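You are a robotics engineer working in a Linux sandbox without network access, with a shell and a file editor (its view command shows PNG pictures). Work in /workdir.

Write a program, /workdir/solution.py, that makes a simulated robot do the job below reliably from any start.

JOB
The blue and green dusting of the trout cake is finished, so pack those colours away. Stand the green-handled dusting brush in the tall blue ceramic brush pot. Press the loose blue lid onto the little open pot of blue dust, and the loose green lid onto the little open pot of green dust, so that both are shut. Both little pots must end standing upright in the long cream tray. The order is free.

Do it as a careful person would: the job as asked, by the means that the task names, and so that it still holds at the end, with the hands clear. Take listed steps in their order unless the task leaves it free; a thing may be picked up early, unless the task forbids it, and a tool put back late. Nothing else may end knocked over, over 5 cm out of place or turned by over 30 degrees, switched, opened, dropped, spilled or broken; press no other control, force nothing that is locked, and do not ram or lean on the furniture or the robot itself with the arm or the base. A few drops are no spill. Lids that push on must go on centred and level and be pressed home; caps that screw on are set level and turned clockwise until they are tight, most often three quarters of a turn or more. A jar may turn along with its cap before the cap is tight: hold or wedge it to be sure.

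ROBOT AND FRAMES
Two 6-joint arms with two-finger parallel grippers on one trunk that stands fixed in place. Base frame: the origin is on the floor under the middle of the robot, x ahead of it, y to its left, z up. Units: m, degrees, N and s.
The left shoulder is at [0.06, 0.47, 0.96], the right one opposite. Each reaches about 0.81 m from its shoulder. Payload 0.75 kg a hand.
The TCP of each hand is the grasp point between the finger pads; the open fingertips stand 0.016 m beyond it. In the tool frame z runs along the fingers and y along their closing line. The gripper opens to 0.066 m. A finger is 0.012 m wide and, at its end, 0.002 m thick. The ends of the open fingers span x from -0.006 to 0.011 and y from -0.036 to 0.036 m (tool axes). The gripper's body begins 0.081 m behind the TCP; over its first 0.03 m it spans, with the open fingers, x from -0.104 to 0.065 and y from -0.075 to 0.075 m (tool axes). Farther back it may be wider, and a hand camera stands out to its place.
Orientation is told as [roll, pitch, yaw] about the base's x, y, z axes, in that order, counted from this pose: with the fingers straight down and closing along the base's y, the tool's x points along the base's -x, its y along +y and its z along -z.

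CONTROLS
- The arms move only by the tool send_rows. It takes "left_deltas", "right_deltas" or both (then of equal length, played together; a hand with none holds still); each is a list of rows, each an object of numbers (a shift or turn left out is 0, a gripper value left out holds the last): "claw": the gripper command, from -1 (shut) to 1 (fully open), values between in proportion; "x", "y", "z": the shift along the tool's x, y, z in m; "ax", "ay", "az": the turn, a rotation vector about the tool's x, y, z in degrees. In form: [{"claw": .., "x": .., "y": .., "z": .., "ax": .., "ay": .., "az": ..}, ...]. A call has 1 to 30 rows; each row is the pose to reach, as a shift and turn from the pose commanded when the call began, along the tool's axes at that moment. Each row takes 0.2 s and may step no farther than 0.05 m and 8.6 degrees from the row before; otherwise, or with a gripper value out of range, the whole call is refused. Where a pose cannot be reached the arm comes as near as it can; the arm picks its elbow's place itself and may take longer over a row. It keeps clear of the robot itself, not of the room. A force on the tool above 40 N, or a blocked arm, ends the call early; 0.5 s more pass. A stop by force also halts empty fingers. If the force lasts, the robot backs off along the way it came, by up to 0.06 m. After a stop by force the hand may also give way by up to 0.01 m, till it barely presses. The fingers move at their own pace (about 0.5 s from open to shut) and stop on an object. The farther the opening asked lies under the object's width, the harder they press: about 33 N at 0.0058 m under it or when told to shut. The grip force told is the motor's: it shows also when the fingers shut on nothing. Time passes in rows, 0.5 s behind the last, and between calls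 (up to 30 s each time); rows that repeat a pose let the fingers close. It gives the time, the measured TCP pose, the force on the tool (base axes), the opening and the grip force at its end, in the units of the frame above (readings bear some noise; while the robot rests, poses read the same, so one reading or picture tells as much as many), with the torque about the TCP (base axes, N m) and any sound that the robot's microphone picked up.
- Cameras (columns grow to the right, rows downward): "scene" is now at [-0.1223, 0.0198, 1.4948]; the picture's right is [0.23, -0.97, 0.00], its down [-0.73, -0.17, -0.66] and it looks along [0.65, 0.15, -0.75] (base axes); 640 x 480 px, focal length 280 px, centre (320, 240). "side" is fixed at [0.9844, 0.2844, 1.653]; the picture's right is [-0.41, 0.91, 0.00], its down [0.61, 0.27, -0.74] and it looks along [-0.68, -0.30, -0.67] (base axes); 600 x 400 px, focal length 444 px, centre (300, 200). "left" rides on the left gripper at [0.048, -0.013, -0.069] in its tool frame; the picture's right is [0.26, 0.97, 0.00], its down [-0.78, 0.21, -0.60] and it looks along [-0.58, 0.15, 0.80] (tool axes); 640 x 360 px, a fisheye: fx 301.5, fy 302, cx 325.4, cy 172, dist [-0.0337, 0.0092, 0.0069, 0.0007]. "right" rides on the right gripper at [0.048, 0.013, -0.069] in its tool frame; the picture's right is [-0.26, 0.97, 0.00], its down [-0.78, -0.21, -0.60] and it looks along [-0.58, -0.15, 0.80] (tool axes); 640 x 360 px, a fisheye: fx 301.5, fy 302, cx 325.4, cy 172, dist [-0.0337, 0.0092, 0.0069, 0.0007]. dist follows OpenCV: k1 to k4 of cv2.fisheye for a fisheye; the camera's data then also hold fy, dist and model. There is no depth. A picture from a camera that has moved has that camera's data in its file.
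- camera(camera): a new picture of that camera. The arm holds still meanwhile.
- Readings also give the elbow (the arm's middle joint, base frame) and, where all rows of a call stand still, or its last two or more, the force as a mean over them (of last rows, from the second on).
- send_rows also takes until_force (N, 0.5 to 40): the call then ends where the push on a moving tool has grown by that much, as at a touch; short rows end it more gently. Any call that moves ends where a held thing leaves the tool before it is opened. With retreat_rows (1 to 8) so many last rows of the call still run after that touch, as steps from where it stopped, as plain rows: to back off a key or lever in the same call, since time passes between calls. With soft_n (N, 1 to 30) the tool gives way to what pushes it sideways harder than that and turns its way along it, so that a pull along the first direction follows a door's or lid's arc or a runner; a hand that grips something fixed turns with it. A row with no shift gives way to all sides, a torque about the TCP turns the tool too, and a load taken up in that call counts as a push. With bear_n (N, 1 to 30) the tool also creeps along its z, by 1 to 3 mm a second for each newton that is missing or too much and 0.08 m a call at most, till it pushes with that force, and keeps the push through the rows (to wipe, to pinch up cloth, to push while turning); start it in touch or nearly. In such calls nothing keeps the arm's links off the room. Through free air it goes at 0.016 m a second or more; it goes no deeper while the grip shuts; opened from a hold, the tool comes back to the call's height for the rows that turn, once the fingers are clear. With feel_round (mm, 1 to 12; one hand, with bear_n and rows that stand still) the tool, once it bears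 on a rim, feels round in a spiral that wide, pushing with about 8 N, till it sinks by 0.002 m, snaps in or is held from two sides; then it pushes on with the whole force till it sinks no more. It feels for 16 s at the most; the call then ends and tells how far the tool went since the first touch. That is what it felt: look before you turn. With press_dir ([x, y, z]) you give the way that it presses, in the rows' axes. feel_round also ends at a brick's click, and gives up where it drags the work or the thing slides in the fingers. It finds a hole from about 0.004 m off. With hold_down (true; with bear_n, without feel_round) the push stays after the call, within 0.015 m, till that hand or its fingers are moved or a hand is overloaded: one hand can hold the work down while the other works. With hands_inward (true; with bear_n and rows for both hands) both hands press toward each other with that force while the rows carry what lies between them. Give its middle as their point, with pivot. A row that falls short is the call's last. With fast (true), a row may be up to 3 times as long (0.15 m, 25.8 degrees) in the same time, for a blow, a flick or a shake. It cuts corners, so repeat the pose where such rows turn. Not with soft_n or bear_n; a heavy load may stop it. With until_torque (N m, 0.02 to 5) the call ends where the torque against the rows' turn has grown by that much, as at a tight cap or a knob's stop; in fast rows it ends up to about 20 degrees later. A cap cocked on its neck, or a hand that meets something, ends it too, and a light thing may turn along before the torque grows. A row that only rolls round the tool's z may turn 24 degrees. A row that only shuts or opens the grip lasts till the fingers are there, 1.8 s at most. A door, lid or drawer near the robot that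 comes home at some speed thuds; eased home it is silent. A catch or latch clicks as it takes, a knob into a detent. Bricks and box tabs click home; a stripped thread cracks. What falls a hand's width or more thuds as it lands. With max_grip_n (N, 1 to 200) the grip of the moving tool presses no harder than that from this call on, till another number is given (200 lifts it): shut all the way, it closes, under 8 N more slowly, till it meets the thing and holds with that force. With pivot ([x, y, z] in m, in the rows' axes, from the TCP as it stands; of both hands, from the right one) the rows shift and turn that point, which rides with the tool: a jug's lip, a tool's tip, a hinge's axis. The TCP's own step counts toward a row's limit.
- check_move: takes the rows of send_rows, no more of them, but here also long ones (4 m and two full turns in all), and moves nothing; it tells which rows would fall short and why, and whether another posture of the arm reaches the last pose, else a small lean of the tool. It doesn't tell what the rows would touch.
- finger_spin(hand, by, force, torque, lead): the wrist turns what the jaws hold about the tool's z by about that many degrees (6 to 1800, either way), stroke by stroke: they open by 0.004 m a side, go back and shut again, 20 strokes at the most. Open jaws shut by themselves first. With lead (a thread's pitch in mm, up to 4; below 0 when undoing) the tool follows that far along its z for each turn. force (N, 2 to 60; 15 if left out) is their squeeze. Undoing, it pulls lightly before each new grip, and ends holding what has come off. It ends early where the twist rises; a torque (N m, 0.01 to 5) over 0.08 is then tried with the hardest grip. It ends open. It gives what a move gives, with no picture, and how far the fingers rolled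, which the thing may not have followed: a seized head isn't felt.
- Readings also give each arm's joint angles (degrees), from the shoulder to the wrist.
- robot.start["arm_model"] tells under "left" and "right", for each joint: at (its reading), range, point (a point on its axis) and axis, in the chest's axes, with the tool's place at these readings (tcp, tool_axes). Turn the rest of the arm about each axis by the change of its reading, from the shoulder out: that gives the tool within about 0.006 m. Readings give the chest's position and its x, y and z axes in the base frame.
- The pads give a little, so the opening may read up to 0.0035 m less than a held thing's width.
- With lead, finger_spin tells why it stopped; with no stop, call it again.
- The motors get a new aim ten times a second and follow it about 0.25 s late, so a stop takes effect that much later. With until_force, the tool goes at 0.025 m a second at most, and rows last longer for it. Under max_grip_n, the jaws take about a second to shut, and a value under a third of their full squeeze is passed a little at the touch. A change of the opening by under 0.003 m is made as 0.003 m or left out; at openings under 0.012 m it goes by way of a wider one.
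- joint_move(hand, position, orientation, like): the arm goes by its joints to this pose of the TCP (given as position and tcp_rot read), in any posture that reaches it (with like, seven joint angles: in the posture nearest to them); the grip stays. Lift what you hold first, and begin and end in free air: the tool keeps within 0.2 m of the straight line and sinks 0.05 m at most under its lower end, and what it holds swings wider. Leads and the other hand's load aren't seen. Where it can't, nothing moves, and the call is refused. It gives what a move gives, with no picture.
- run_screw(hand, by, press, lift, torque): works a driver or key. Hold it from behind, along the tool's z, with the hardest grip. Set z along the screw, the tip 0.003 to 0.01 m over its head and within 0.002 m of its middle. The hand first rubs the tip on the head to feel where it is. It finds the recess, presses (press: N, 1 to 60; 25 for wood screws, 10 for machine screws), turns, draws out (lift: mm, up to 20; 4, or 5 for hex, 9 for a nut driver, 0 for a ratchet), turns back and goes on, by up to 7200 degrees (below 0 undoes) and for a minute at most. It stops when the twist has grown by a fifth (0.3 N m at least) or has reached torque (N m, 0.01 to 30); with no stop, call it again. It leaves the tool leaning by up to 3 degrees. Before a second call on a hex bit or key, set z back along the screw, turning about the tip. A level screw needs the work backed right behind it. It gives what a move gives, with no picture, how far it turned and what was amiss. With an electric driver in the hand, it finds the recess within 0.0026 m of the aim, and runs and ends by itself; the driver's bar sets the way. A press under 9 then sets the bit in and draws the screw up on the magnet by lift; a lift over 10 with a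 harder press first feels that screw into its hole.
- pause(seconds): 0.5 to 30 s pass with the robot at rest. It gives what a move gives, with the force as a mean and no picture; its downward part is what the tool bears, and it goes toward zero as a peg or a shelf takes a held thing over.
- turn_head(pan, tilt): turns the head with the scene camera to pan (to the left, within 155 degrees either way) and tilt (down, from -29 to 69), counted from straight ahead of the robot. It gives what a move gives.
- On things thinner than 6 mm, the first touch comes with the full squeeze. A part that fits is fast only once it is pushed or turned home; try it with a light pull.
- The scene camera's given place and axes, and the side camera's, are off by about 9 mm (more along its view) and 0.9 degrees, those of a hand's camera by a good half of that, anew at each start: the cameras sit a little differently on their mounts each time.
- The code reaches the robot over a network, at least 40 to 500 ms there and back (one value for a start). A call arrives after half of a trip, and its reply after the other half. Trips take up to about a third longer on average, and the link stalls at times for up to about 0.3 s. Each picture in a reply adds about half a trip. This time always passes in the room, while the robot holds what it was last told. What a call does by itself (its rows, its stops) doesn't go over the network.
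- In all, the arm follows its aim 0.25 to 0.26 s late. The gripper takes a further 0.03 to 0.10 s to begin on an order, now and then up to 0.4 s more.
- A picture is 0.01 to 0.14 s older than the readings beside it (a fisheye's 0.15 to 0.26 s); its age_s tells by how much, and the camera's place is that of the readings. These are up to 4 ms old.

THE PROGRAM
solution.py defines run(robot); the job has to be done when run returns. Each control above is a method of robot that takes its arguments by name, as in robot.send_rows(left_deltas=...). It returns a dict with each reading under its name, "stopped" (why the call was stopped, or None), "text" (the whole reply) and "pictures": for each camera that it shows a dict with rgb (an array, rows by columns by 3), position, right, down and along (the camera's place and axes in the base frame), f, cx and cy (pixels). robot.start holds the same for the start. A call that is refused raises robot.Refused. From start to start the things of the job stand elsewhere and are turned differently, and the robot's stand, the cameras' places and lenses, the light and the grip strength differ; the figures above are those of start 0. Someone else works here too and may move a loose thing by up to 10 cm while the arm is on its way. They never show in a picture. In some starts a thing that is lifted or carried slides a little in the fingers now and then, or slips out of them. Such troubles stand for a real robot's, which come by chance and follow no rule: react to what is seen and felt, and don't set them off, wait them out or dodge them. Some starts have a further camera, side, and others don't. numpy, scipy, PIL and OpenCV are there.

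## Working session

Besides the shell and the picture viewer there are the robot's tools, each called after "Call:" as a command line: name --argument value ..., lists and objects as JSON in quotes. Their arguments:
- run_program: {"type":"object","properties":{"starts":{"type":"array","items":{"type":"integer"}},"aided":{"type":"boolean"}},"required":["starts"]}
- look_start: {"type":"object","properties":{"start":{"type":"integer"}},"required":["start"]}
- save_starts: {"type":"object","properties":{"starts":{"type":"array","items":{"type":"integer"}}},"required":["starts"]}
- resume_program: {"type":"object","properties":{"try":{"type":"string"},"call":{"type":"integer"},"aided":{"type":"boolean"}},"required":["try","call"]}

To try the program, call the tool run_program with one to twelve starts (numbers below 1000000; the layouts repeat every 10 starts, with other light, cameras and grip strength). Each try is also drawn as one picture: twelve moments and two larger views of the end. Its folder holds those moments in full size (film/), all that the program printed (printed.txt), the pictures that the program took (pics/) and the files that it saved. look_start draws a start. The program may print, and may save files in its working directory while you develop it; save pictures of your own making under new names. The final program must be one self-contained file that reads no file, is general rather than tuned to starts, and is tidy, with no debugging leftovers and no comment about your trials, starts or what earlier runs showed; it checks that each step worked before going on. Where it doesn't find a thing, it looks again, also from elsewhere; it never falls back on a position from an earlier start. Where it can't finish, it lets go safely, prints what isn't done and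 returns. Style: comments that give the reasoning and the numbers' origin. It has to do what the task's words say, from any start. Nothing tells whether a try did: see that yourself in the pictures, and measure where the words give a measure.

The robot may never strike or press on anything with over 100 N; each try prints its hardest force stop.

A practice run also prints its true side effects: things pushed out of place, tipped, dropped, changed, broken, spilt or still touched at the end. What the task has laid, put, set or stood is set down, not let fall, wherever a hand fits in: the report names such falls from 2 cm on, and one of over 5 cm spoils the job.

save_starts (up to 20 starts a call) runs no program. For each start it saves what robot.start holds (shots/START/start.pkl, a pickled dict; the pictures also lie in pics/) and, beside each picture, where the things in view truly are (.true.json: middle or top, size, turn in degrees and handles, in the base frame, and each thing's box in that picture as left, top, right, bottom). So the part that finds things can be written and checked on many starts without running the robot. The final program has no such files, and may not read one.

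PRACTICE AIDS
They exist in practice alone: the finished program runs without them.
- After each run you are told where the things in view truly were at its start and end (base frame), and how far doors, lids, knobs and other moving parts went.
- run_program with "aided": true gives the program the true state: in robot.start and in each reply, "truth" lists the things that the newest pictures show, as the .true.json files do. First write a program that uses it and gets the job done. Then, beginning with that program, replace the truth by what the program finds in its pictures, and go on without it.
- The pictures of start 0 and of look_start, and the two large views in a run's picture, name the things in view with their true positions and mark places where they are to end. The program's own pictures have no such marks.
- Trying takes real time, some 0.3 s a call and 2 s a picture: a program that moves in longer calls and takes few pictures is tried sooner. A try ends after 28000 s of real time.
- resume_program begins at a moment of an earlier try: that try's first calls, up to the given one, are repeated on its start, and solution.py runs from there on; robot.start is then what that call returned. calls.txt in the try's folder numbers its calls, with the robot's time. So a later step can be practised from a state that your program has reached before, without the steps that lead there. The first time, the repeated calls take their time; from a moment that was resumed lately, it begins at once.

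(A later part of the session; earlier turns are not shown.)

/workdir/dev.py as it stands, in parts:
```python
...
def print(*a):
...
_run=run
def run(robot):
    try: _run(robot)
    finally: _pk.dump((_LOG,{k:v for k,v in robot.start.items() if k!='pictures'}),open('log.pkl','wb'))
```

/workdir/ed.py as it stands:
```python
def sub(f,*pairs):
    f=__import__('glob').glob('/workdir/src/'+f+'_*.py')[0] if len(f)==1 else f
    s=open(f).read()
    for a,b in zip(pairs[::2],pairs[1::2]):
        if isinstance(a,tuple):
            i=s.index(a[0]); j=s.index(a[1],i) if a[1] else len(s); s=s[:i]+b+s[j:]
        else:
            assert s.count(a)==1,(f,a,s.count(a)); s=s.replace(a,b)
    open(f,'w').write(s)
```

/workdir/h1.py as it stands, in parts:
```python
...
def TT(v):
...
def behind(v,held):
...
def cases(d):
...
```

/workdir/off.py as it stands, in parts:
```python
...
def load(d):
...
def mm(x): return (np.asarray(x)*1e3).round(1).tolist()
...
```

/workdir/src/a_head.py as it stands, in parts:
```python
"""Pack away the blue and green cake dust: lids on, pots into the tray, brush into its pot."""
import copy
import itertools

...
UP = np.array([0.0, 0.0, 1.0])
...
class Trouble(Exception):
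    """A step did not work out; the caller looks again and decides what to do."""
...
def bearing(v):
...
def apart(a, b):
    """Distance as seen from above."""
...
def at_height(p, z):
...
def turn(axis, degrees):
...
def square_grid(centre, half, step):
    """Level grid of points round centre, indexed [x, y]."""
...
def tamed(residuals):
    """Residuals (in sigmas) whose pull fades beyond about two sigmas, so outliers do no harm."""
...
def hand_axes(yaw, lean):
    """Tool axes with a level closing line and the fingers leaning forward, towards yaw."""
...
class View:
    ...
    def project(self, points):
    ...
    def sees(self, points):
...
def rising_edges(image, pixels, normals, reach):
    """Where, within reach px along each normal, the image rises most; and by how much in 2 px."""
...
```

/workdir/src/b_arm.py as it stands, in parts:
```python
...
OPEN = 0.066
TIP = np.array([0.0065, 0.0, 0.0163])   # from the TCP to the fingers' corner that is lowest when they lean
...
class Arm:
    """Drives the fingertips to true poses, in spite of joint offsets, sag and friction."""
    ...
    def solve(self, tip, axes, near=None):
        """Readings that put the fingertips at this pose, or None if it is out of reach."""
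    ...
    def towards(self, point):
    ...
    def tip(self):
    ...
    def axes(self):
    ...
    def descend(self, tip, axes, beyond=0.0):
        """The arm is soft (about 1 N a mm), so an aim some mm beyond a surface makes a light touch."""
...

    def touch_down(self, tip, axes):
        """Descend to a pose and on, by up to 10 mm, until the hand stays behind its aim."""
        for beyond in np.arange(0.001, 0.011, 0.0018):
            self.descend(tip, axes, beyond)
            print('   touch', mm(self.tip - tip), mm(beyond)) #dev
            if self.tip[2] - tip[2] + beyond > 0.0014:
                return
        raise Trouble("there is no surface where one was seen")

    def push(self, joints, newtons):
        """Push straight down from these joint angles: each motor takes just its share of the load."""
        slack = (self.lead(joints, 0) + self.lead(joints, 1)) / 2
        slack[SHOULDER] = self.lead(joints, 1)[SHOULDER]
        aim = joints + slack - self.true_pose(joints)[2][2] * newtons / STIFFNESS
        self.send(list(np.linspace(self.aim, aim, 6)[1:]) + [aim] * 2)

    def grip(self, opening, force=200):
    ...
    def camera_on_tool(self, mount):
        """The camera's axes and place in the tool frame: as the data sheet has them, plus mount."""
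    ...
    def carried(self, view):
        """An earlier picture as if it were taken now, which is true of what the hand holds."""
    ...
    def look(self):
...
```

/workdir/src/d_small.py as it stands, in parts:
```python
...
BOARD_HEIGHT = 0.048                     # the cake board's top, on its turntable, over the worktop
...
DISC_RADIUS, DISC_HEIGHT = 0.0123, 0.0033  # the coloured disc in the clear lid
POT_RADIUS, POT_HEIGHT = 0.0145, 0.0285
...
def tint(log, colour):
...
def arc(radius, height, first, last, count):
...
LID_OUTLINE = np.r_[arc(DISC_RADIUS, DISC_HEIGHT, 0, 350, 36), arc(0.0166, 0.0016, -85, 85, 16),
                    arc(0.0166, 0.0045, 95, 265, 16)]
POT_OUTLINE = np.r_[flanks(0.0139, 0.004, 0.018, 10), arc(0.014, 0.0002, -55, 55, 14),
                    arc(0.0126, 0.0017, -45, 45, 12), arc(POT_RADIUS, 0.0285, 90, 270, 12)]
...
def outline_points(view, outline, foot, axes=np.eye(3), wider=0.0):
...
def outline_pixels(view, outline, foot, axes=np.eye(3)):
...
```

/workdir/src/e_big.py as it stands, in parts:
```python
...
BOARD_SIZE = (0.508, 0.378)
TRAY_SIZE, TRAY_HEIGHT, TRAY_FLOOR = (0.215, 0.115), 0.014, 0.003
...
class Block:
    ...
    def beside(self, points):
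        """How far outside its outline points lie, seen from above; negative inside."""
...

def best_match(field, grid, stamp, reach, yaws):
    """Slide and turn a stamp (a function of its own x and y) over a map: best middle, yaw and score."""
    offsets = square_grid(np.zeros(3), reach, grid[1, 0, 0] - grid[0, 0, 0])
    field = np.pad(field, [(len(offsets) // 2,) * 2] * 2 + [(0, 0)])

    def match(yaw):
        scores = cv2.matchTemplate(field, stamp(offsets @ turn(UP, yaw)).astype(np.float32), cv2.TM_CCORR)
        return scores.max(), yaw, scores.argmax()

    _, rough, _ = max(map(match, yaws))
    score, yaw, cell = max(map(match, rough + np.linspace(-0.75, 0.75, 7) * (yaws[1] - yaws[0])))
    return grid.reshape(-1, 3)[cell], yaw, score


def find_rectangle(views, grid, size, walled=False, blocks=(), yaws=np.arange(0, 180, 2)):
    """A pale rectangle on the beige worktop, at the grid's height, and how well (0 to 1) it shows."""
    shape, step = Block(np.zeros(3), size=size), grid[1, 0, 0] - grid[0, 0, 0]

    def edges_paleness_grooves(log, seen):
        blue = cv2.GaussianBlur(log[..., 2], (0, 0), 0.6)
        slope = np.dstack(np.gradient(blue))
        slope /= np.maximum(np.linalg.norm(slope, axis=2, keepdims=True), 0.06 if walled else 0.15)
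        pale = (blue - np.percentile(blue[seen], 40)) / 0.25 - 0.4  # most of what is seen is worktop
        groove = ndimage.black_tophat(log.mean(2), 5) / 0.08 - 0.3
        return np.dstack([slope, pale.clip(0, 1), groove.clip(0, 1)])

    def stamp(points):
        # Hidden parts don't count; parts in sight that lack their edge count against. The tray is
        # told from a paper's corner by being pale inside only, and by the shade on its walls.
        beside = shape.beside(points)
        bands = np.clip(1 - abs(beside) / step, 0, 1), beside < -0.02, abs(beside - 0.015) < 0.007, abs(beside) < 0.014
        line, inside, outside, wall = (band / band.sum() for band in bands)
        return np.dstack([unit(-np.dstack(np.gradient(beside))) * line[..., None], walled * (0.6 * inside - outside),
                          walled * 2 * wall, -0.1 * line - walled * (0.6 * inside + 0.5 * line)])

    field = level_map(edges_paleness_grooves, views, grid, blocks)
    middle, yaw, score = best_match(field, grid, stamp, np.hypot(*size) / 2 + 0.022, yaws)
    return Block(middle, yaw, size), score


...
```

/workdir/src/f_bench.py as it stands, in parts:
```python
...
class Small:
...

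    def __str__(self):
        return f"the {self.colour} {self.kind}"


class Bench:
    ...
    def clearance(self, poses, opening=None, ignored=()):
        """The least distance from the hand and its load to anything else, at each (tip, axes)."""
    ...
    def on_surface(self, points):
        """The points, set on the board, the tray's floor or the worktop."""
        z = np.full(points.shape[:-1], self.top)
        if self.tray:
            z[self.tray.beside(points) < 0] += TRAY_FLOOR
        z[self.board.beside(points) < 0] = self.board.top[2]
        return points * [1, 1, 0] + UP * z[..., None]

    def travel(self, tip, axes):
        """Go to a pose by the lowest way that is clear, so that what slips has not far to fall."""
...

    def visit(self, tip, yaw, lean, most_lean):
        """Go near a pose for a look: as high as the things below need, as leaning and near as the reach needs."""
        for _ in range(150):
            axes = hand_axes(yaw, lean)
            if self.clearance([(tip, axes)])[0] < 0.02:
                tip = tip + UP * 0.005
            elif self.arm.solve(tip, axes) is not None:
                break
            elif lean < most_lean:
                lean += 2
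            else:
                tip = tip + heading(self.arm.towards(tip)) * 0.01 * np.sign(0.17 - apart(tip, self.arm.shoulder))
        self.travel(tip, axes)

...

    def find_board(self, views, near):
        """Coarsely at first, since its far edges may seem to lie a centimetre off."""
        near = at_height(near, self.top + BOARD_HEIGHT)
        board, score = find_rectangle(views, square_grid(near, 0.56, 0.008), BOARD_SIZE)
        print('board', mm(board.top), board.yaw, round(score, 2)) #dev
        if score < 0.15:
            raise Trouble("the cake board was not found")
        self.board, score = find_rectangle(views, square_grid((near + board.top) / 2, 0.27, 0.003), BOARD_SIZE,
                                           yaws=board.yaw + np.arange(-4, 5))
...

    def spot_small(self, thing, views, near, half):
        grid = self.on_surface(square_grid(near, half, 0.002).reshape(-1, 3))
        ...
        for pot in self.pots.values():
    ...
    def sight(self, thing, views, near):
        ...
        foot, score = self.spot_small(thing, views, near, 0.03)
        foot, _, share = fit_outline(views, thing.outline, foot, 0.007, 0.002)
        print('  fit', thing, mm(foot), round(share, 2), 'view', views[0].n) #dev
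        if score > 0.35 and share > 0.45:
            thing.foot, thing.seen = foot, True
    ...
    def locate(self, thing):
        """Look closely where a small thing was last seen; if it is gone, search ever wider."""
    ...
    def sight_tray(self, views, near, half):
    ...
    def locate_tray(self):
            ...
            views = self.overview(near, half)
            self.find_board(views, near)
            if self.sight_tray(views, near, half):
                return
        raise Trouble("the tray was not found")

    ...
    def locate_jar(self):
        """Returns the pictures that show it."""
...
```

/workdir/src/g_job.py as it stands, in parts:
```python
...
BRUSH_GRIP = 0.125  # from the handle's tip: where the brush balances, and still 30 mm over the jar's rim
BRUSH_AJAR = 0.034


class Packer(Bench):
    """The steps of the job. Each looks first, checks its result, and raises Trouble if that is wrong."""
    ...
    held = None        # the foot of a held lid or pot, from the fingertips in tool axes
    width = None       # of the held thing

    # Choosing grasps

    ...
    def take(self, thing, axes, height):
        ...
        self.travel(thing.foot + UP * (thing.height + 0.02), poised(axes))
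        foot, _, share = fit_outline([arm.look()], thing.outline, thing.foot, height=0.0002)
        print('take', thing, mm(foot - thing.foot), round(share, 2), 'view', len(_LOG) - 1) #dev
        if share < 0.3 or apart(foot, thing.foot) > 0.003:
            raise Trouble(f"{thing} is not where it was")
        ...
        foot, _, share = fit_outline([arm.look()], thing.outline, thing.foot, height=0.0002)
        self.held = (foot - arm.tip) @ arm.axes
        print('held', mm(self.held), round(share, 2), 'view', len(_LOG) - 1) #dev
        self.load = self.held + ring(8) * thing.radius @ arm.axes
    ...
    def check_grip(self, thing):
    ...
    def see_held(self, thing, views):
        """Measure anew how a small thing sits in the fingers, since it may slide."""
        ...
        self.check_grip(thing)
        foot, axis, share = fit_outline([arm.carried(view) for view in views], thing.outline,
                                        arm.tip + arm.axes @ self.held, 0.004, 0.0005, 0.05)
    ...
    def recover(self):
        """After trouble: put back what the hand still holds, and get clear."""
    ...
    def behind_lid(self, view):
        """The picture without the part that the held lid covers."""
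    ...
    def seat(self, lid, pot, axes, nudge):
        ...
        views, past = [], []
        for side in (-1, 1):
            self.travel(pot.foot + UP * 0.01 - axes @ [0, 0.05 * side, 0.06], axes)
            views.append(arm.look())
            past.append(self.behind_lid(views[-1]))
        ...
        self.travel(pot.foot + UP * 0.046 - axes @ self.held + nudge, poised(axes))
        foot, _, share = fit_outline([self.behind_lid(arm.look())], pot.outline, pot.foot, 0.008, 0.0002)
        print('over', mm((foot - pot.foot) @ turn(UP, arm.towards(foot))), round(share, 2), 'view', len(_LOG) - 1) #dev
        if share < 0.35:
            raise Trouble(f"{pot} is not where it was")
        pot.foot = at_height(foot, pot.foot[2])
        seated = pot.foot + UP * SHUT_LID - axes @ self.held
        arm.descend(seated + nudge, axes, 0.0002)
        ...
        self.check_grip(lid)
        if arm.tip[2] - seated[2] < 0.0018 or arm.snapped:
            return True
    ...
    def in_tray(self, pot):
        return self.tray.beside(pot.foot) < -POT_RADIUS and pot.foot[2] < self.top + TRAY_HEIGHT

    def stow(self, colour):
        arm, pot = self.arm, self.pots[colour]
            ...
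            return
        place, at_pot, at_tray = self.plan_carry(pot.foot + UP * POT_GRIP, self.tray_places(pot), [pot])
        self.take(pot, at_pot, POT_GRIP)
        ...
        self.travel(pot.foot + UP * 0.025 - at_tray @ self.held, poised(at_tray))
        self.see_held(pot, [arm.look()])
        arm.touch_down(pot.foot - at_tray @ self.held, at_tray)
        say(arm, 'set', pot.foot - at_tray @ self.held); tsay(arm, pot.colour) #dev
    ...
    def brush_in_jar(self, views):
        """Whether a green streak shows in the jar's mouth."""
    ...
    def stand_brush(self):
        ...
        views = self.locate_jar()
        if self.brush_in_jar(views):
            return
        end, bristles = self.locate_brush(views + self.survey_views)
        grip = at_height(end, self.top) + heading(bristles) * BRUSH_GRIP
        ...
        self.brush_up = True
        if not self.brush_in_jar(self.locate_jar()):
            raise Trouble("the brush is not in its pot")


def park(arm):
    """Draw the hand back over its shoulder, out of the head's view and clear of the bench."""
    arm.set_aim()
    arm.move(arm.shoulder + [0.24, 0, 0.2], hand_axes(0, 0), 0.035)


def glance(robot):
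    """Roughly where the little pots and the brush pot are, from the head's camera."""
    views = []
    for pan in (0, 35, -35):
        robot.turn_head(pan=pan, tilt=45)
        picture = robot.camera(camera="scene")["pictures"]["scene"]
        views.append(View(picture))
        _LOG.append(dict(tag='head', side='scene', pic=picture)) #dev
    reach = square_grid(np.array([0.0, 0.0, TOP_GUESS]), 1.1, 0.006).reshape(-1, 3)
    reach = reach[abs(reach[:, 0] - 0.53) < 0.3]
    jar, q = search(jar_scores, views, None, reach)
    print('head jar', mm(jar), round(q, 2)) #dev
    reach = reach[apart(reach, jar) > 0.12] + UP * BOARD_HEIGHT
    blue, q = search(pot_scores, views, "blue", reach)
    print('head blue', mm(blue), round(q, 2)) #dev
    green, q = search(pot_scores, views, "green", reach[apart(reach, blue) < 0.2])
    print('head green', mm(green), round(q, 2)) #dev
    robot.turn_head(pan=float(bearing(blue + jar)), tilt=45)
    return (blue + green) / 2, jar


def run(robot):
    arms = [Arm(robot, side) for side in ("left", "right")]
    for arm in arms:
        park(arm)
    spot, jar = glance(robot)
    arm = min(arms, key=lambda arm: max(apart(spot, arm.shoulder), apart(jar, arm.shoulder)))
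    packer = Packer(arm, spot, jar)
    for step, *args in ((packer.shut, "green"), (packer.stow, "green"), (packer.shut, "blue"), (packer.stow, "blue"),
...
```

View /workdir/pics/m.png

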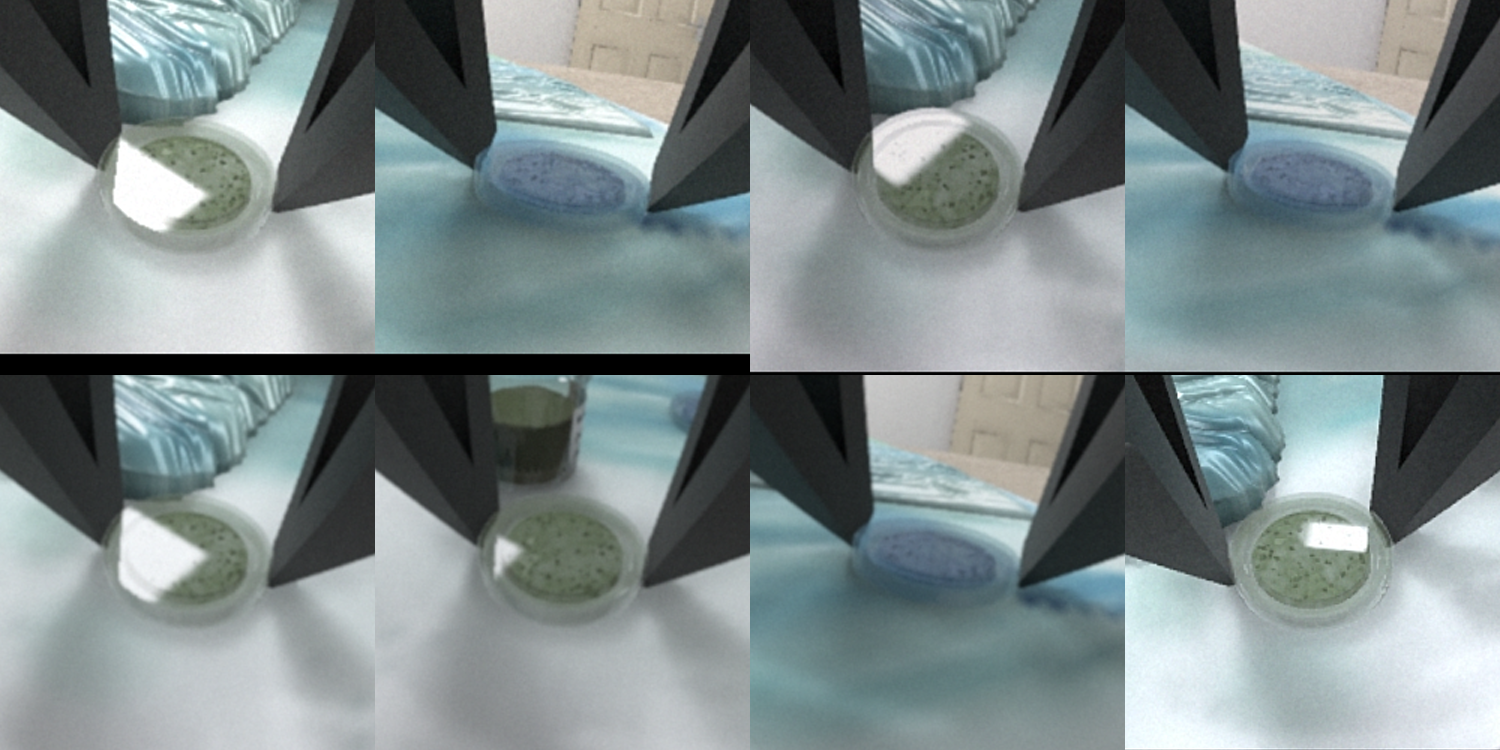

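```bash
cd /workdir && python3 - <<'E'
from ed import sub
sub('d',("LID_OUTLINE = ","POT_OUTLINE = "),
"""LID_OUTLINE = np.r_[arc(DISC_RADIUS, 0.0018, -85, 85, 18), arc(DISC_RADIUS, 0.00355, 95, 265, 18),
                    arc(0.0162, 0.0006, -80, 80, 16), arc(0.0162, 0.0049, 100, 260, 16)]
""",
"DISC_RADIUS, DISC_HEIGHT = 0.0123, 0.0033","DISC_RADIUS, DISC_HEIGHT = 0.0118, 0.003",
"def fit_outline(views, outline, foot,","def fit_outline(views, outline, colour, foot,",
"    greys = [view.log.mean(2) for view in views]\n    rises","    greys = [view.log.mean(2) - K * tint(view.log, colour) for view in views]  # tint tells it from its shadow\n    rises")
E
cat > h3.py <<'E'
from h1 import *
import off
for d in sys.argv[1:]:
    for V,col,lid,n,pot,k in cases(d):
        g=V[n+1]; h=V[k+2]; a=h.arm; R=turn(UP,a.towards(pot)); T=TT(h)
        if col+' pot lid' not in T or col+' dust pot' not in T: print('no truth'); continue
        true=(np.array(T[col+' pot lid']['centre'])-T[col+' dust pot']['centre'])@R
        out=[]
        for off.K in (0,1):
            f,_,_=fit_outline([g],LID_OUTLINE,col,at_height(lid,g.tip[2]),height=.0002); prior=(f-g.tip)@g.tool
            a.joints=h.joints; vs=[a.carried(v) for v in V[k:k+2]]
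            p,_,ps=fit_outline([behind(v,prior) for v in V[k:k+2]],POT_OUTLINE,col,pot,.007,.002)
            e=lambda f:mm(((f-p)@R-true)[:2])
            f,ax,sh=fit_outline(vs,LID_OUTLINE,col,h.tip+h.tool@prior,.004,.0005,.05)
            f2,ax2,sh2=fit_outline(vs,LID_OUTLINE,col,h.tip+h.tool@prior,.004,.0002,.02)
            out+=['|',e(h.tip+h.tool@prior),e(f),e(f2),round(sh,2),'y',mm((f-h.tip)@h.tool)[1],'dz',mm(g.tip[2]-p[2]),round(ps,2)]
        print(d[-2:],col[0],round(np.degrees(np.arccos(-h.tool[2,2]))),*out)
E
python3 h3.py runs/019_start2{3,1,0,2}
```

```text
23 g 24 | [-0.6, 0.3] [-0.9, 0.1] [-1.0, 0.2] 0.66 y -0.4 dz -0.1 0.97 | [-0.6, 0.3] [-1.0, 0.1] [-0.9, 0.2] 0.75 y -0.4 dz -0.1 0.97
23 b 45 | [-3.7, -0.7] [-3.2, -1.0] [-3.8, -0.9] 0.73 y -0.5 dz 1.0 0.93 | [-3.6, -0.7] [-2.8, -0.9] [-3.7, -0.9] 0.71 y -0.5 dz 1.0 0.94
23 b 45 | [-4.4, 0.4] [-4.1, -0.2] [-4.4, 0.1] 0.6 y -0.7 dz 1.0 0.92 | [-4.2, 0.3] [-3.9, -0.2] [-4.1, 0.1] 0.73 y -0.7 dz 1.0 0.91
21 g 13 | [-0.4, 0.2] [-0.7, 0.1] [-0.7, 0.1] 0.56 y -0.3 dz -1.1 0.96 | [-0.5, 0.2] [-0.8, 0.1] [-0.7, 0.2] 0.66 y -0.3 dz -1.2 0.95
21 g 12 | [-0.0, -0.2] [-0.4, -0.3] [-0.2, -0.3] 0.63 y -0.3 dz -0.9 0.96 | [-0.1, -0.2] [-0.5, -0.3] [-0.3, -0.3] 0.74 y -0.3 dz -0.8 0.94
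21 b 42 | [-3.5, -0.3] [-2.9, -1.0] [-3.7, -1.1] 0.86 y -0.7 dz 1.1 0.95 | [-3.7, -0.4] [-3.1, -1.1] [-3.6, -1.0] 0.94 y -0.8 dz 0.9 0.94
20 g 18 | [-1.3, -0.4] [-1.4, -0.7] [-1.5, -0.7] 0.65 y -0.4 dz 0.0 0.96 | [-1.3, -0.4] [-1.4, -0.6] [-1.6, -0.6] 0.74 y -0.4 dz 0.0 0.99
20 g 18 | [-0.5, -0.1] [-0.7, -0.4] [-0.8, -0.4] 0.67 y -0.4 dz -0.5 0.97 | [-0.5, -0.1] [-0.7, -0.3] [-0.8, -0.3] 0.79 y -0.4 dz -0.5 0.98
20 b 42 | [-4.6, -0.0] [-4.2, -0.5] [-4.5, -0.4] 0.76 y -0.6 dz 1.2 0.88 | [-4.7, -0.1] [-3.9, -0.5] [-4.3, -0.4] 0.78 y -0.6 dz 1.2 0.9
22 g 12 | [-0.7, 0.1] [-1.1, 0.3] [-1.0, 0.3] 0.71 y 0.1 dz -1.3 0.93 | [-0.8, 0.1] [-1.2, 0.3] [-1.1, 0.3] 0.76 y 0.1 dz -1.2 0.91
```

```bash
cd /workdir && cat > h3.py <<'E'
from h1 import *
import off
for d in sys.argv[1:]:
    for V,col,lid,n,pot,k in cases(d):
        g=V[n+1]; h=V[k+2]; a=h.arm; R=turn(UP,a.towards(pot)); T=TT(h)
        if col+' pot lid' not in T or col+' dust pot' not in T: print('no truth'); continue
        true=(np.array(T[col+' pot lid']['centre'])-T[col+' dust pot']['centre'])@R
        out=[]; off.K=1
        for m in (0,1):
            l,_,_=fit_outline(V[n-3:n+m],LID_OUTLINE,col,lid,.003,.002)
            f,_,_=fit_outline([g],LID_OUTLINE,col,l,height=.0002); prior=(f-g.tip)@g.tool
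            a.joints=h.joints; vs=[a.carried(v) for v in V[k:k+2]]
            p,_,ps=fit_outline([behind(v,prior) for v in V[k:k+2]],POT_OUTLINE,col,pot,.007,.002)
            e=lambda f:mm(((f-p)@R-true)[:2])
            f1,ax,sh=fit_outline(vs,LID_OUTLINE,col,h.tip+h.tool@prior,.004,.0005,.05)
            f2,ax2,sh2=fit_outline(vs,LID_OUTLINE,col,h.tip+h.tool@prior,.004,.002,.05)
            out+=['|',e(h.tip+h.tool@prior),e(f1),e(f2),'moved',mm((f-l)@R)[0],'dz',mm(l[2]-p[2])]
        print(d[-2:],col[0],round(np.degrees(np.arccos(-h.tool[2,2]))),*out)
E
python3 h3.py runs/019_start2{3,1,0,2}
```

```text
23 g 24 | [0.4, 0.3] [-0.3, 0.4] [-1.0, 0.2] moved 2.8 dz -1.1 | [-0.0, 0.4] [-0.6, 0.2] [-1.1, 0.1] moved 2.6 dz -0.6
23 b 45 | [-1.3, -0.8] [-2.2, -1.1] [-2.6, -1.2] moved -0.2 dz 0.1 | [-1.2, -0.8] [-2.4, -0.9] [-2.9, -1.0] moved -0.2 dz 0.2
23 b 45 | [-1.9, 0.2] [-2.9, -0.1] [-3.3, -0.2] moved -0.2 dz 0.0 | [-1.9, 0.2] [-3.2, -0.0] [-3.8, -0.1] moved -0.2 dz 0.1
21 g 13 | [-0.5, 0.2] [-0.8, 0.1] [-1.6, -0.1] moved 2.6 dz -1.2 | [-0.7, 0.3] [-1.0, 0.1] [-1.6, -0.1] moved 2.6 dz -0.9
21 g 12 | [-0.1, -0.2] [-0.5, -0.3] [-1.0, -0.4] moved 2.6 dz -0.8 | [-0.3, -0.1] [-0.6, -0.3] [-1.0, -0.4] moved 2.6 dz -0.5
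21 b 42 | [-0.8, -0.6] [-1.9, -0.9] [-2.6, -1.0] moved 0.4 dz -0.3 | [-2.0, -0.7] [-2.6, -1.0] [-3.1, -1.0] moved -0.6 dz 0.3
20 g 18 | [-1.3, -0.4] [-1.4, -0.6] [-1.5, -0.7] moved 1.7 dz 0.0 | [-1.5, -0.4] [-1.5, -0.7] [-1.5, -0.7] moved 1.7 dz 0.2
20 g 18 | [-0.2, -0.1] [-0.5, -0.3] [-0.9, -0.4] moved 1.2 dz -0.7 | [-0.3, -0.1] [-0.5, -0.3] [-0.8, -0.4] moved 1.1 dz -0.7
20 b 42 | [-1.8, -0.1] [-2.7, -0.4] [-3.1, -0.5] moved -0.9 dz -0.1 | [-2.1, -0.1] [-2.7, -0.4] [-3.2, -0.5] moved -1.2 dz 0.1
22 g 12 | [-0.6, 0.1] [-1.1, 0.2] [-2.0, 0.4] moved 2.2 dz -1.4 | [-0.9, 0.1] [-1.3, 0.3] [-2.0, 0.4] moved 1.9 dz -1.1
```

```bash
cd /workdir && cat > h2.py <<'E'
from h1 import *
import off; off.K=K=1
C=[]
for d in sys.argv[1:]:
    seen=set()
    for V,col,lid,n,pot,k in cases(d):
        g=V[n+1]; h=V[k+2]; a=g.arm; T=TT(h)
        if col+' pot lid' not in T or col+' dust pot' not in T: continue
        f0,_,_=fit_outline(V[n-3:n+1],LID_OUTLINE,col,lid,.002,.002)
        f1,_,_=fit_outline([g],LID_OUTLINE,col,f0,.005,.0002); prior=(f1-g.tip)@g.tool
        a.joints=g.joints
        if n not in seen: C.append((col,V[n-3:n+1],f0,lambda f,z=pot[2]:[(f[2]-z)/.0006]))
        seen.add(n); a.joints=h.joints; vs=[a.carried(v) for v in V[k:k+2]]
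        f1,_,_=fit_outline(vs,LID_OUTLINE,col,h.tip+h.tool@prior,.004,.0005)
        true=pot+np.array(T[col+' pot lid']['centre'])-T[col+' dust pot']['centre']
        # level the carried views (the hover is tilted)
        Q=g.tool@h.tool.T; Q=turn(UP,bearing(h.tool[:,1])-bearing(g.tool[:,1]))@Q
        for v in vs: v.axes=Q@v.axes; v.place=f1+Q@(v.place-f1)
        C.append((col,vs,f1,lambda f,t=true,h=h:[*((f-t)[:2]/.0006),((f-h.tip)@h.tool)[1]/.0003]))
def OL(p):
    p=p/1e3; return np.r_[arc(p[0],p[1],-85,85,18),arc(p[0],p[2],95,265,18),arc(p[3],p[4],-80,80,16),arc(p[3],p[5],100,260,16)]
p=np.array([11.8,1.8,3.55,16.2,.6,4.9]); F=np.array([c[2] for c in C])*1e3
for it,reach in enumerate((2,2,1.5)):
    obs=[]
    for (col,vs,_,z),f in zip(C,F):
        o=[]
        for v in vs:
            px,nr=outline_pixels(v,OL(p),f/1e3); e,r=rising_edges(v.log.mean(2)-K*tint(v.log,col),px,nr,reach); o.append((e,nr,(r>.04)&v.sees(outline_points(v,OL(p),f/1e3))))
        obs.append(o)
    def res(x,raw=False):
        p=x[:6];F=x[6:].reshape(-1,3); R=[]
        for (col,vs,_,z),f,o in zip(C,F,obs):
            for v,(e,nr,g) in zip(vs,o): R.append(np.where(g,((v.project(outline_points(v,OL(p),f/1e3))-e)*nr).sum(1),np.nan))
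        R=np.array(R)
        if raw: return R
        return np.r_[tamed(np.nan_to_num(R).ravel()/.5)/3,np.concatenate([c[3](f/1e3) for c,f in zip(C,F)])]
    x=least_squares(res,np.r_[p,F.ravel()],max_nfev=8).x; p=x[:6];F=x[6:].reshape(-1,3); R=res(x,True)
    print(p.round(2),[ (round(np.nanmedian(abs(R[:,a:b])),2),round(np.mean(abs(R[:,a:b])<1),2)) for a,b in((0,18),(18,36),(36,52),(52,68))])
print([np.round(c[3](f/1e3),1).tolist() for c,f in zip(C,F)])
print(np.nanmedian(R,0).round(1))
E
python3 h2.py runs/019_start2{3,1,0,2} | sed 's/np.float64//g'
```

```text
[11.84  1.54  3.41 16.21  0.23  4.82] [((0.35), (0.87)), ((0.39), (0.76)), ((0.61), (0.69)), ((0.65), (0.55))]
[11.82  1.59  3.42 16.12  0.17  4.9 ] [((0.37), (0.87)), ((0.39), (0.77)), ((0.68), (0.67)), ((0.53), (0.62))]
[11.82  1.6   3.4  16.15  0.24  4.84] [((0.29), (0.95)), ((0.34), (0.82)), ((0.48), (0.82)), ((0.38), (0.69))]
[[-0.3], [-0.2, 0.8, -0.6], [0.7], [-1.7, -0.3, -0.5], [-1.5, 1.6, -0.3], [-0.6], [-1.1, 0.8, -0.4], [-0.4, -0.2, -0.4], [0.9], [-1.9, 0.1, -0.4], [0.6], [-1.4, -0.1, -0.3], [-0.8], [-0.7, 0.2, -0.4], [0.3], [-2.0, 1.0, -0.4], [-0.5], [-1.9, 0.5, 0.6]]
[-0.1 -0.3 -0.3 -0.3 -0.   0.   0.2  0.2  0.1  0.1  0.1  0.  -0.1 -0.1 -0.2 -0.3 -0.3 -0.4  0.4  0.3  0.3  0.3 -0.   0.1 -0.2 -0.1 -0.2 -0.  -0.1  0.   0.2  0.3  0.6  0.6  0.5  0.4 -0.5 -0.5 -0.1
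  0.2  0.3  0.2  0.1  0.   0.1  0.1  0.3  0.2  0.3  0.3 -0.6 -0.5  0.   0.1  0.1  0.3  0.1  0.3  0.1  0.3  0.   0.4  0.1  0.3  0.3  0.2  0.3  0.1]
```

```bash
cd /workdir && cat > h4.py <<'E'
from h1 import *
V=load('runs/019_start21'); v0=V[29]; a=v0.arm
for fw,side,up in [(-.013,.05,.068),(0,.045,.04),(0,.04,.04),(.01,.04,.04),(-.02,.045,.04),(-.04,.045,.04),(0,.035,.04),(-.01,.04,.04),(-.06,.04,.04)]:
    out=[]
    for lean in (10,20,30,43):
        sh=[]
        for s in(-1,1):
            v=copy.copy(v0); v.tool=hand_axes(0,lean); v.tip=np.array([fw,s*side,up]); ca,pl=a.camera_on_tool(a.mount); v.axes=v.tool@ca; v.place=v.tip+v.tool@(pl-TIP)
            b=behind(v,np.zeros(3)); sh.append(round(b.sees(outline_points(b,POT_OUTLINE,np.zeros(3))).mean(),2))
        out.append(sh)
    print(fw,side,up,np.array(out).tolist())
E
python3 h4.py
```

```text
-0.013 0.05 0.068 [[1.0, 1.0], [1.0, 0.9], [1.0, 0.45], [1.0, 0.28]]
0 0.045 0.04 [[0.93, 0.97], [1.0, 0.91], [1.0, 0.69], [1.0, 0.48]]
0 0.04 0.04 [[0.91, 0.97], [0.95, 0.93], [1.0, 0.69], [1.0, 0.5]]
0.01 0.04 0.04 [[1.0, 0.79], [1.0, 0.53], [1.0, 0.41], [1.0, 0.4]]
-0.02 0.045 0.04 [[0.59, 0.69], [0.67, 0.81], [0.86, 0.83], [0.91, 1.0]]
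-0.04 0.045 0.04 [[0.12, 0.36], [0.41, 0.52], [0.57, 0.72], [0.78, 0.86]]
0 0.035 0.04 [[0.72, 0.93], [0.9, 1.0], [0.98, 0.71], [1.0, 0.52]]
-0.01 0.04 0.04 [[0.66, 0.83], [0.72, 0.86], [0.9, 0.97], [1.0, 0.74]]
-0.06 0.04 0.04 [[0.28, 0.0], [0.19, 0.14], [0.22, 0.55], [0.64, 0.76]]
```

```bash
cd /workdir && python3 - <<'E'
from ed import sub
sub('d',("LID_OUTLINE = ","POT_OUTLINE = "),
"""LID_OUTLINE = np.r_[arc(DISC_RADIUS, 0.0017, -85, 85, 18), arc(DISC_RADIUS, 0.00325, 95, 265, 18),
                    arc(0.0163, 0.0005, -80, 80, 16), arc(0.0163, 0.0046, 100, 260, 16)]
""",
"0.0118, 0.003","0.012, 0.0025","K * tint","tint")
sub('b',("    def touch_down","    def push"),
'''    def touch_down(self, tip, axes):
        """Descend to a pose and on, until the hand stays farther behind its aim than friction explains."""
        for beyond in (0.003, 0.0055, 0.008, 0.0105):
            self.descend(tip, axes, beyond)
            print('   touch', mm(self.tip - tip), mm(beyond)) #dev
            if self.tip[2] - tip[2] + beyond > 0.0024:
                return
        raise Trouble("there is no surface where one was seen")

''')
sub('e',"def best_match(field, grid, stamp, reach, yaws):","def best_match(field, grid, stamp, reach, yaws, allowed=True):",
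"        return scores.max(), yaw, scores.argmax()","        scores = scores * allowed\n        return scores.max(), yaw, scores.argmax()",
"blocks=(), yaws=np.arange(0, 180, 2)):","blocks=(), yaws=np.arange(0, 180, 2), allowed=True):",
"+ 0.022, yaws)","+ 0.022, yaws, allowed)")
sub('f',("    def find_board","    def spot_small"),
'''    def find_board(self, views, spot):
        """Coarsely, since its far edges may seem to lie a centimetre off. The spot lies on it."""
        grid = square_grid(at_height(spot, self.top + BOARD_HEIGHT), 0.56, 0.008)
        self.board, score = find_rectangle(views, grid, BOARD_SIZE, allowed=apart(grid, spot) < 0.33)
        print('board', mm(self.board.top), self.board.yaw, round(score, 2)) #dev
        if score < 0.15:
            raise Trouble("the cake board was not found")
        self.follow_board(views, spot)

    def follow_board(self, views, near):
        """Its turntable turns at the lightest touch, about a point 0.05 m from its middle."""
        grid = square_grid(at_height((near + self.board.top) / 2, self.board.top[2]), 0.27, 0.003)
        board, score = find_rectangle(views, grid, BOARD_SIZE, yaws=self.board.yaw + np.arange(-12, 13, 1.5),
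                                      allowed=apart(grid, self.board.top) < 0.016)
        print('board', mm(board.top), board.yaw, round(score, 2)) #dev
        if score > 0.12:
            self.board = board

''',
"self.find_board(views, near)\n","self.follow_board(views, near)\n",
"fit_outline(views, thing.outline, foot, 0.007, 0.002)","thing.fit(views, foot, 0.008, 0.002)",
"if score > 0.35 and share > 0.45:","if score > 0.35 and share > 0.55:",
'''    def __str__(self):''','''    def fit(self, views, *start):
        return fit_outline(views, self.outline, self.colour, *start)

    def __str__(self):''',
"            if self.sight_tray(views, near, half):\n                return\n","            if self.sight_tray(views, near, half):\n                return views\n",
'''    def visit(self,''','''    def clear_over(self, tip, axes, room):
        """The lowest place over tip where the hand has that much room."""
        while self.clearance([(tip, axes)])[0] < room:
            tip = tip + UP * 0.005
        return tip

    def visit(self,''',
"""            if self.clearance([(tip, axes)])[0] < 0.02:
                tip = tip + UP * 0.005
            elif self.arm.solve(tip, axes) is not None:
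                break
            elif lean""","""            tip = self.clear_over(tip, axes, 0.02)
            if self.arm.solve(tip, axes) is not None:
                break
            if lean""","range(150)","range(100)")
sub('g',("        foot, _, share = fit_outline([arm.look()], thing.outline, thing.foot, height=0.0002)\n        print('take'","        print('take'"),
"        foot, _, share = thing.fit([arm.look()], thing.foot, 0.005, 0.0002)\n",
"apart(foot, thing.foot) > 0.003","apart(foot, thing.foot) > 0.0045",
"fit_outline([arm.look()], thing.outline, thing.foot, height=0.0002)","thing.fit([arm.look()], thing.foot, 0.005, 0.0002)",
("        foot, axis, share = fit_outline([arm.carried","        self.held = (foot - arm.tip) @ arm.axes\n        print('held', mm(self.held), axis"),
"        views = [arm.carried(view) for view in views]\n        foot, axis, share = thing.fit(views, arm.tip + arm.axes @ self.held, 0.004, 0.0003, 0.05)\n",
"""            self.travel(pot.foot + UP * 0.01 - axes @ [0, 0.05 * side, 0.06], axes)
""","""            aside = at_height(axes @ [-0.008, 0.045 * side, -0.036], 0.04)
            self.travel(self.clear_over(pot.foot + aside, axes, 0.006), axes)
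""",
"for side in (-1, 1):\n            aside","for side in (1, -1) if (arm.tip - pot.foot) @ axes[:, 1] > 0 else (-1, 1):\n            aside",
("        foot, _, share = fit_outline([self.behind_lid","        print('over'"),"        foot, _, share = pot.fit([self.behind_lid(arm.look())], pot.foot, 0.003, 0.0002)\n",
"        pot.foot = at_height(foot, pot.foot[2])\n","",
"if arm.tip[2] - seated[2] < 0.0018 or arm.snapped:",
"""# The hand rose by the pot's height if the lid lies on the rim, by 2.4 mm less if it has dropped.
        rise = arm.tip[2] - self.taken_from[0][2] + self.on_surface(lid.foot)[2] - self.on_surface(pot.foot)[2]
        if rise < POT_HEIGHT - 0.0012 or arm.snapped:""",
"        self.see_held(pot, [arm.look()])\n","        self.check_grip(pot)\n        arm.look() #dev\n",
("    def stow(self","        place, at_pot"),
'''    def inspect_tray(self):
        """Look where the tray is now, and whether the pots that stood in it still do."""
        stowed = [pot for pot in self.pots.values() if self.in_tray(pot)]
        views = self.locate_tray()
        for pot in stowed:
            if self.spot_small(pot, views, pot.foot, 0.008)[1] < 0.35:
                self.locate(pot)

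    def stow(self, colour):
        arm, pot = self.arm, self.pots[colour]
        arm.grip(OPEN)
        self.inspect_tray()
        self.locate(pot)
        if self.in_tray(pot):
            return
''',
"        return self.tray.beside(pot.foot) < -POT_RADIUS and pot.foot[2] < self.top + TRAY_HEIGHT",
"        return self.tray and pot.seen and self.tray.beside(pot.foot) < -POT_RADIUS and pot.foot[2] < self.tray.top[2]",
("def park(arm)","def park(arm)"),"",
'''            raise Trouble("the brush is not in its pot")

''','''            raise Trouble("the brush is not in its pot")

    # The whole job

    def to_do(self):
        """The steps that are left, by name, with their arguments."""
        steps = {}
        for colour in ("green", "blue"):
            if self.pots[colour].kind == "open pot":
                steps[f"shut the {colour} pot and put it in the tray"] = self.shut, colour
            elif not self.in_tray(self.pots[colour]):
                steps[f"put the {colour} pot in the tray"] = self.stow, colour
        if not self.brush_done:  # last, since the standing brush would be in the way
            steps["stand the brush in its pot"] = self.stand_brush,
        return steps

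    def attempt(self, step, *arguments):
        print('==', step.__name__, *arguments, self.arm.reply['time']) #dev
        try:
            step(*arguments)
        except Trouble as trouble:
            print(f"Trouble: {trouble}.")
            self.recover()

    def work(self):
        """Try each step up to TRIES times. Someone may move things, so the last act is a look at the tray."""
        tries, inspected = collections.Counter(), False
        while True:
            steps = [(name, step) for name, step in self.to_do().items() if tries[name] < TRIES]
            if not steps and inspected:
                return
            name, step = steps[0] if steps else ("inspect", (self.inspect_tray,))
            tries[name] += 1
            inspected = not steps
            self.attempt(*step)

''',
"""        if self.brush_in_jar(views):
            return
""","""        self.brush_up = self.brush_done = self.brush_in_jar(views)
        if self.brush_done:
            return
""",
"""        if not self.brush_in_jar(self.locate_jar()):
""","""        self.brush_done = self.brush_in_jar(self.locate_jar())
        if not self.brush_done:
""",
"    width = None       # of the held thing\n","    width = None       # of the held thing\n    brush_done = False\n",
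"BRUSH_AJAR = 0.034\n","BRUSH_AJAR = 0.034\nTRIES = 3\n",
("def run(robot)",None),'''def run(robot):
    arms = [Arm(robot, side) for side in ("left", "right")]
    for arm in arms:
        park(arm)
    spot, jar = glance(robot)
    arm = min(arms, key=lambda arm: apart(spot, arm.shoulder))
    packer = Packer(arm, spot, jar)
    packer.work()
    packer.travel(arm.shoulder + [0.24, 0, 0.2], hand_axes(0, 0))
    left = list(packer.to_do())
    print("Not done: " + "; ".join(left) + "." if left else "Both pots are shut and in the tray; the brush is in its pot.")
''')
sub('a',"import copy\n","import collections\nimport copy\n")
sub('f',"        z = np.full(points.shape[:-1], self.top)\n        if self.tray:\n            z[self.tray.beside(points) < 0] += TRAY_FLOOR\n        z[self.board.beside(points) < 0] = self.board.top[2]\n",
"        z = self.top + (TRAY_FLOOR * (self.tray.beside(points) < 0) if self.tray else 0)\n        z = np.where(self.board.beside(points) < 0, self.board.top[2], z)\n")
E
./mk; grep -n "fit_outline" src/*.py | cut -c1-150
```

```text
1487 solution.py
src/d_small.py:75:def fit_outline(views, outline, colour, foot, leeway=0.005, height=0.0007, tilt=0.001):
src/f_bench.py:36:        return fit_outline(views, self.outline, self.colour, *start)
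```

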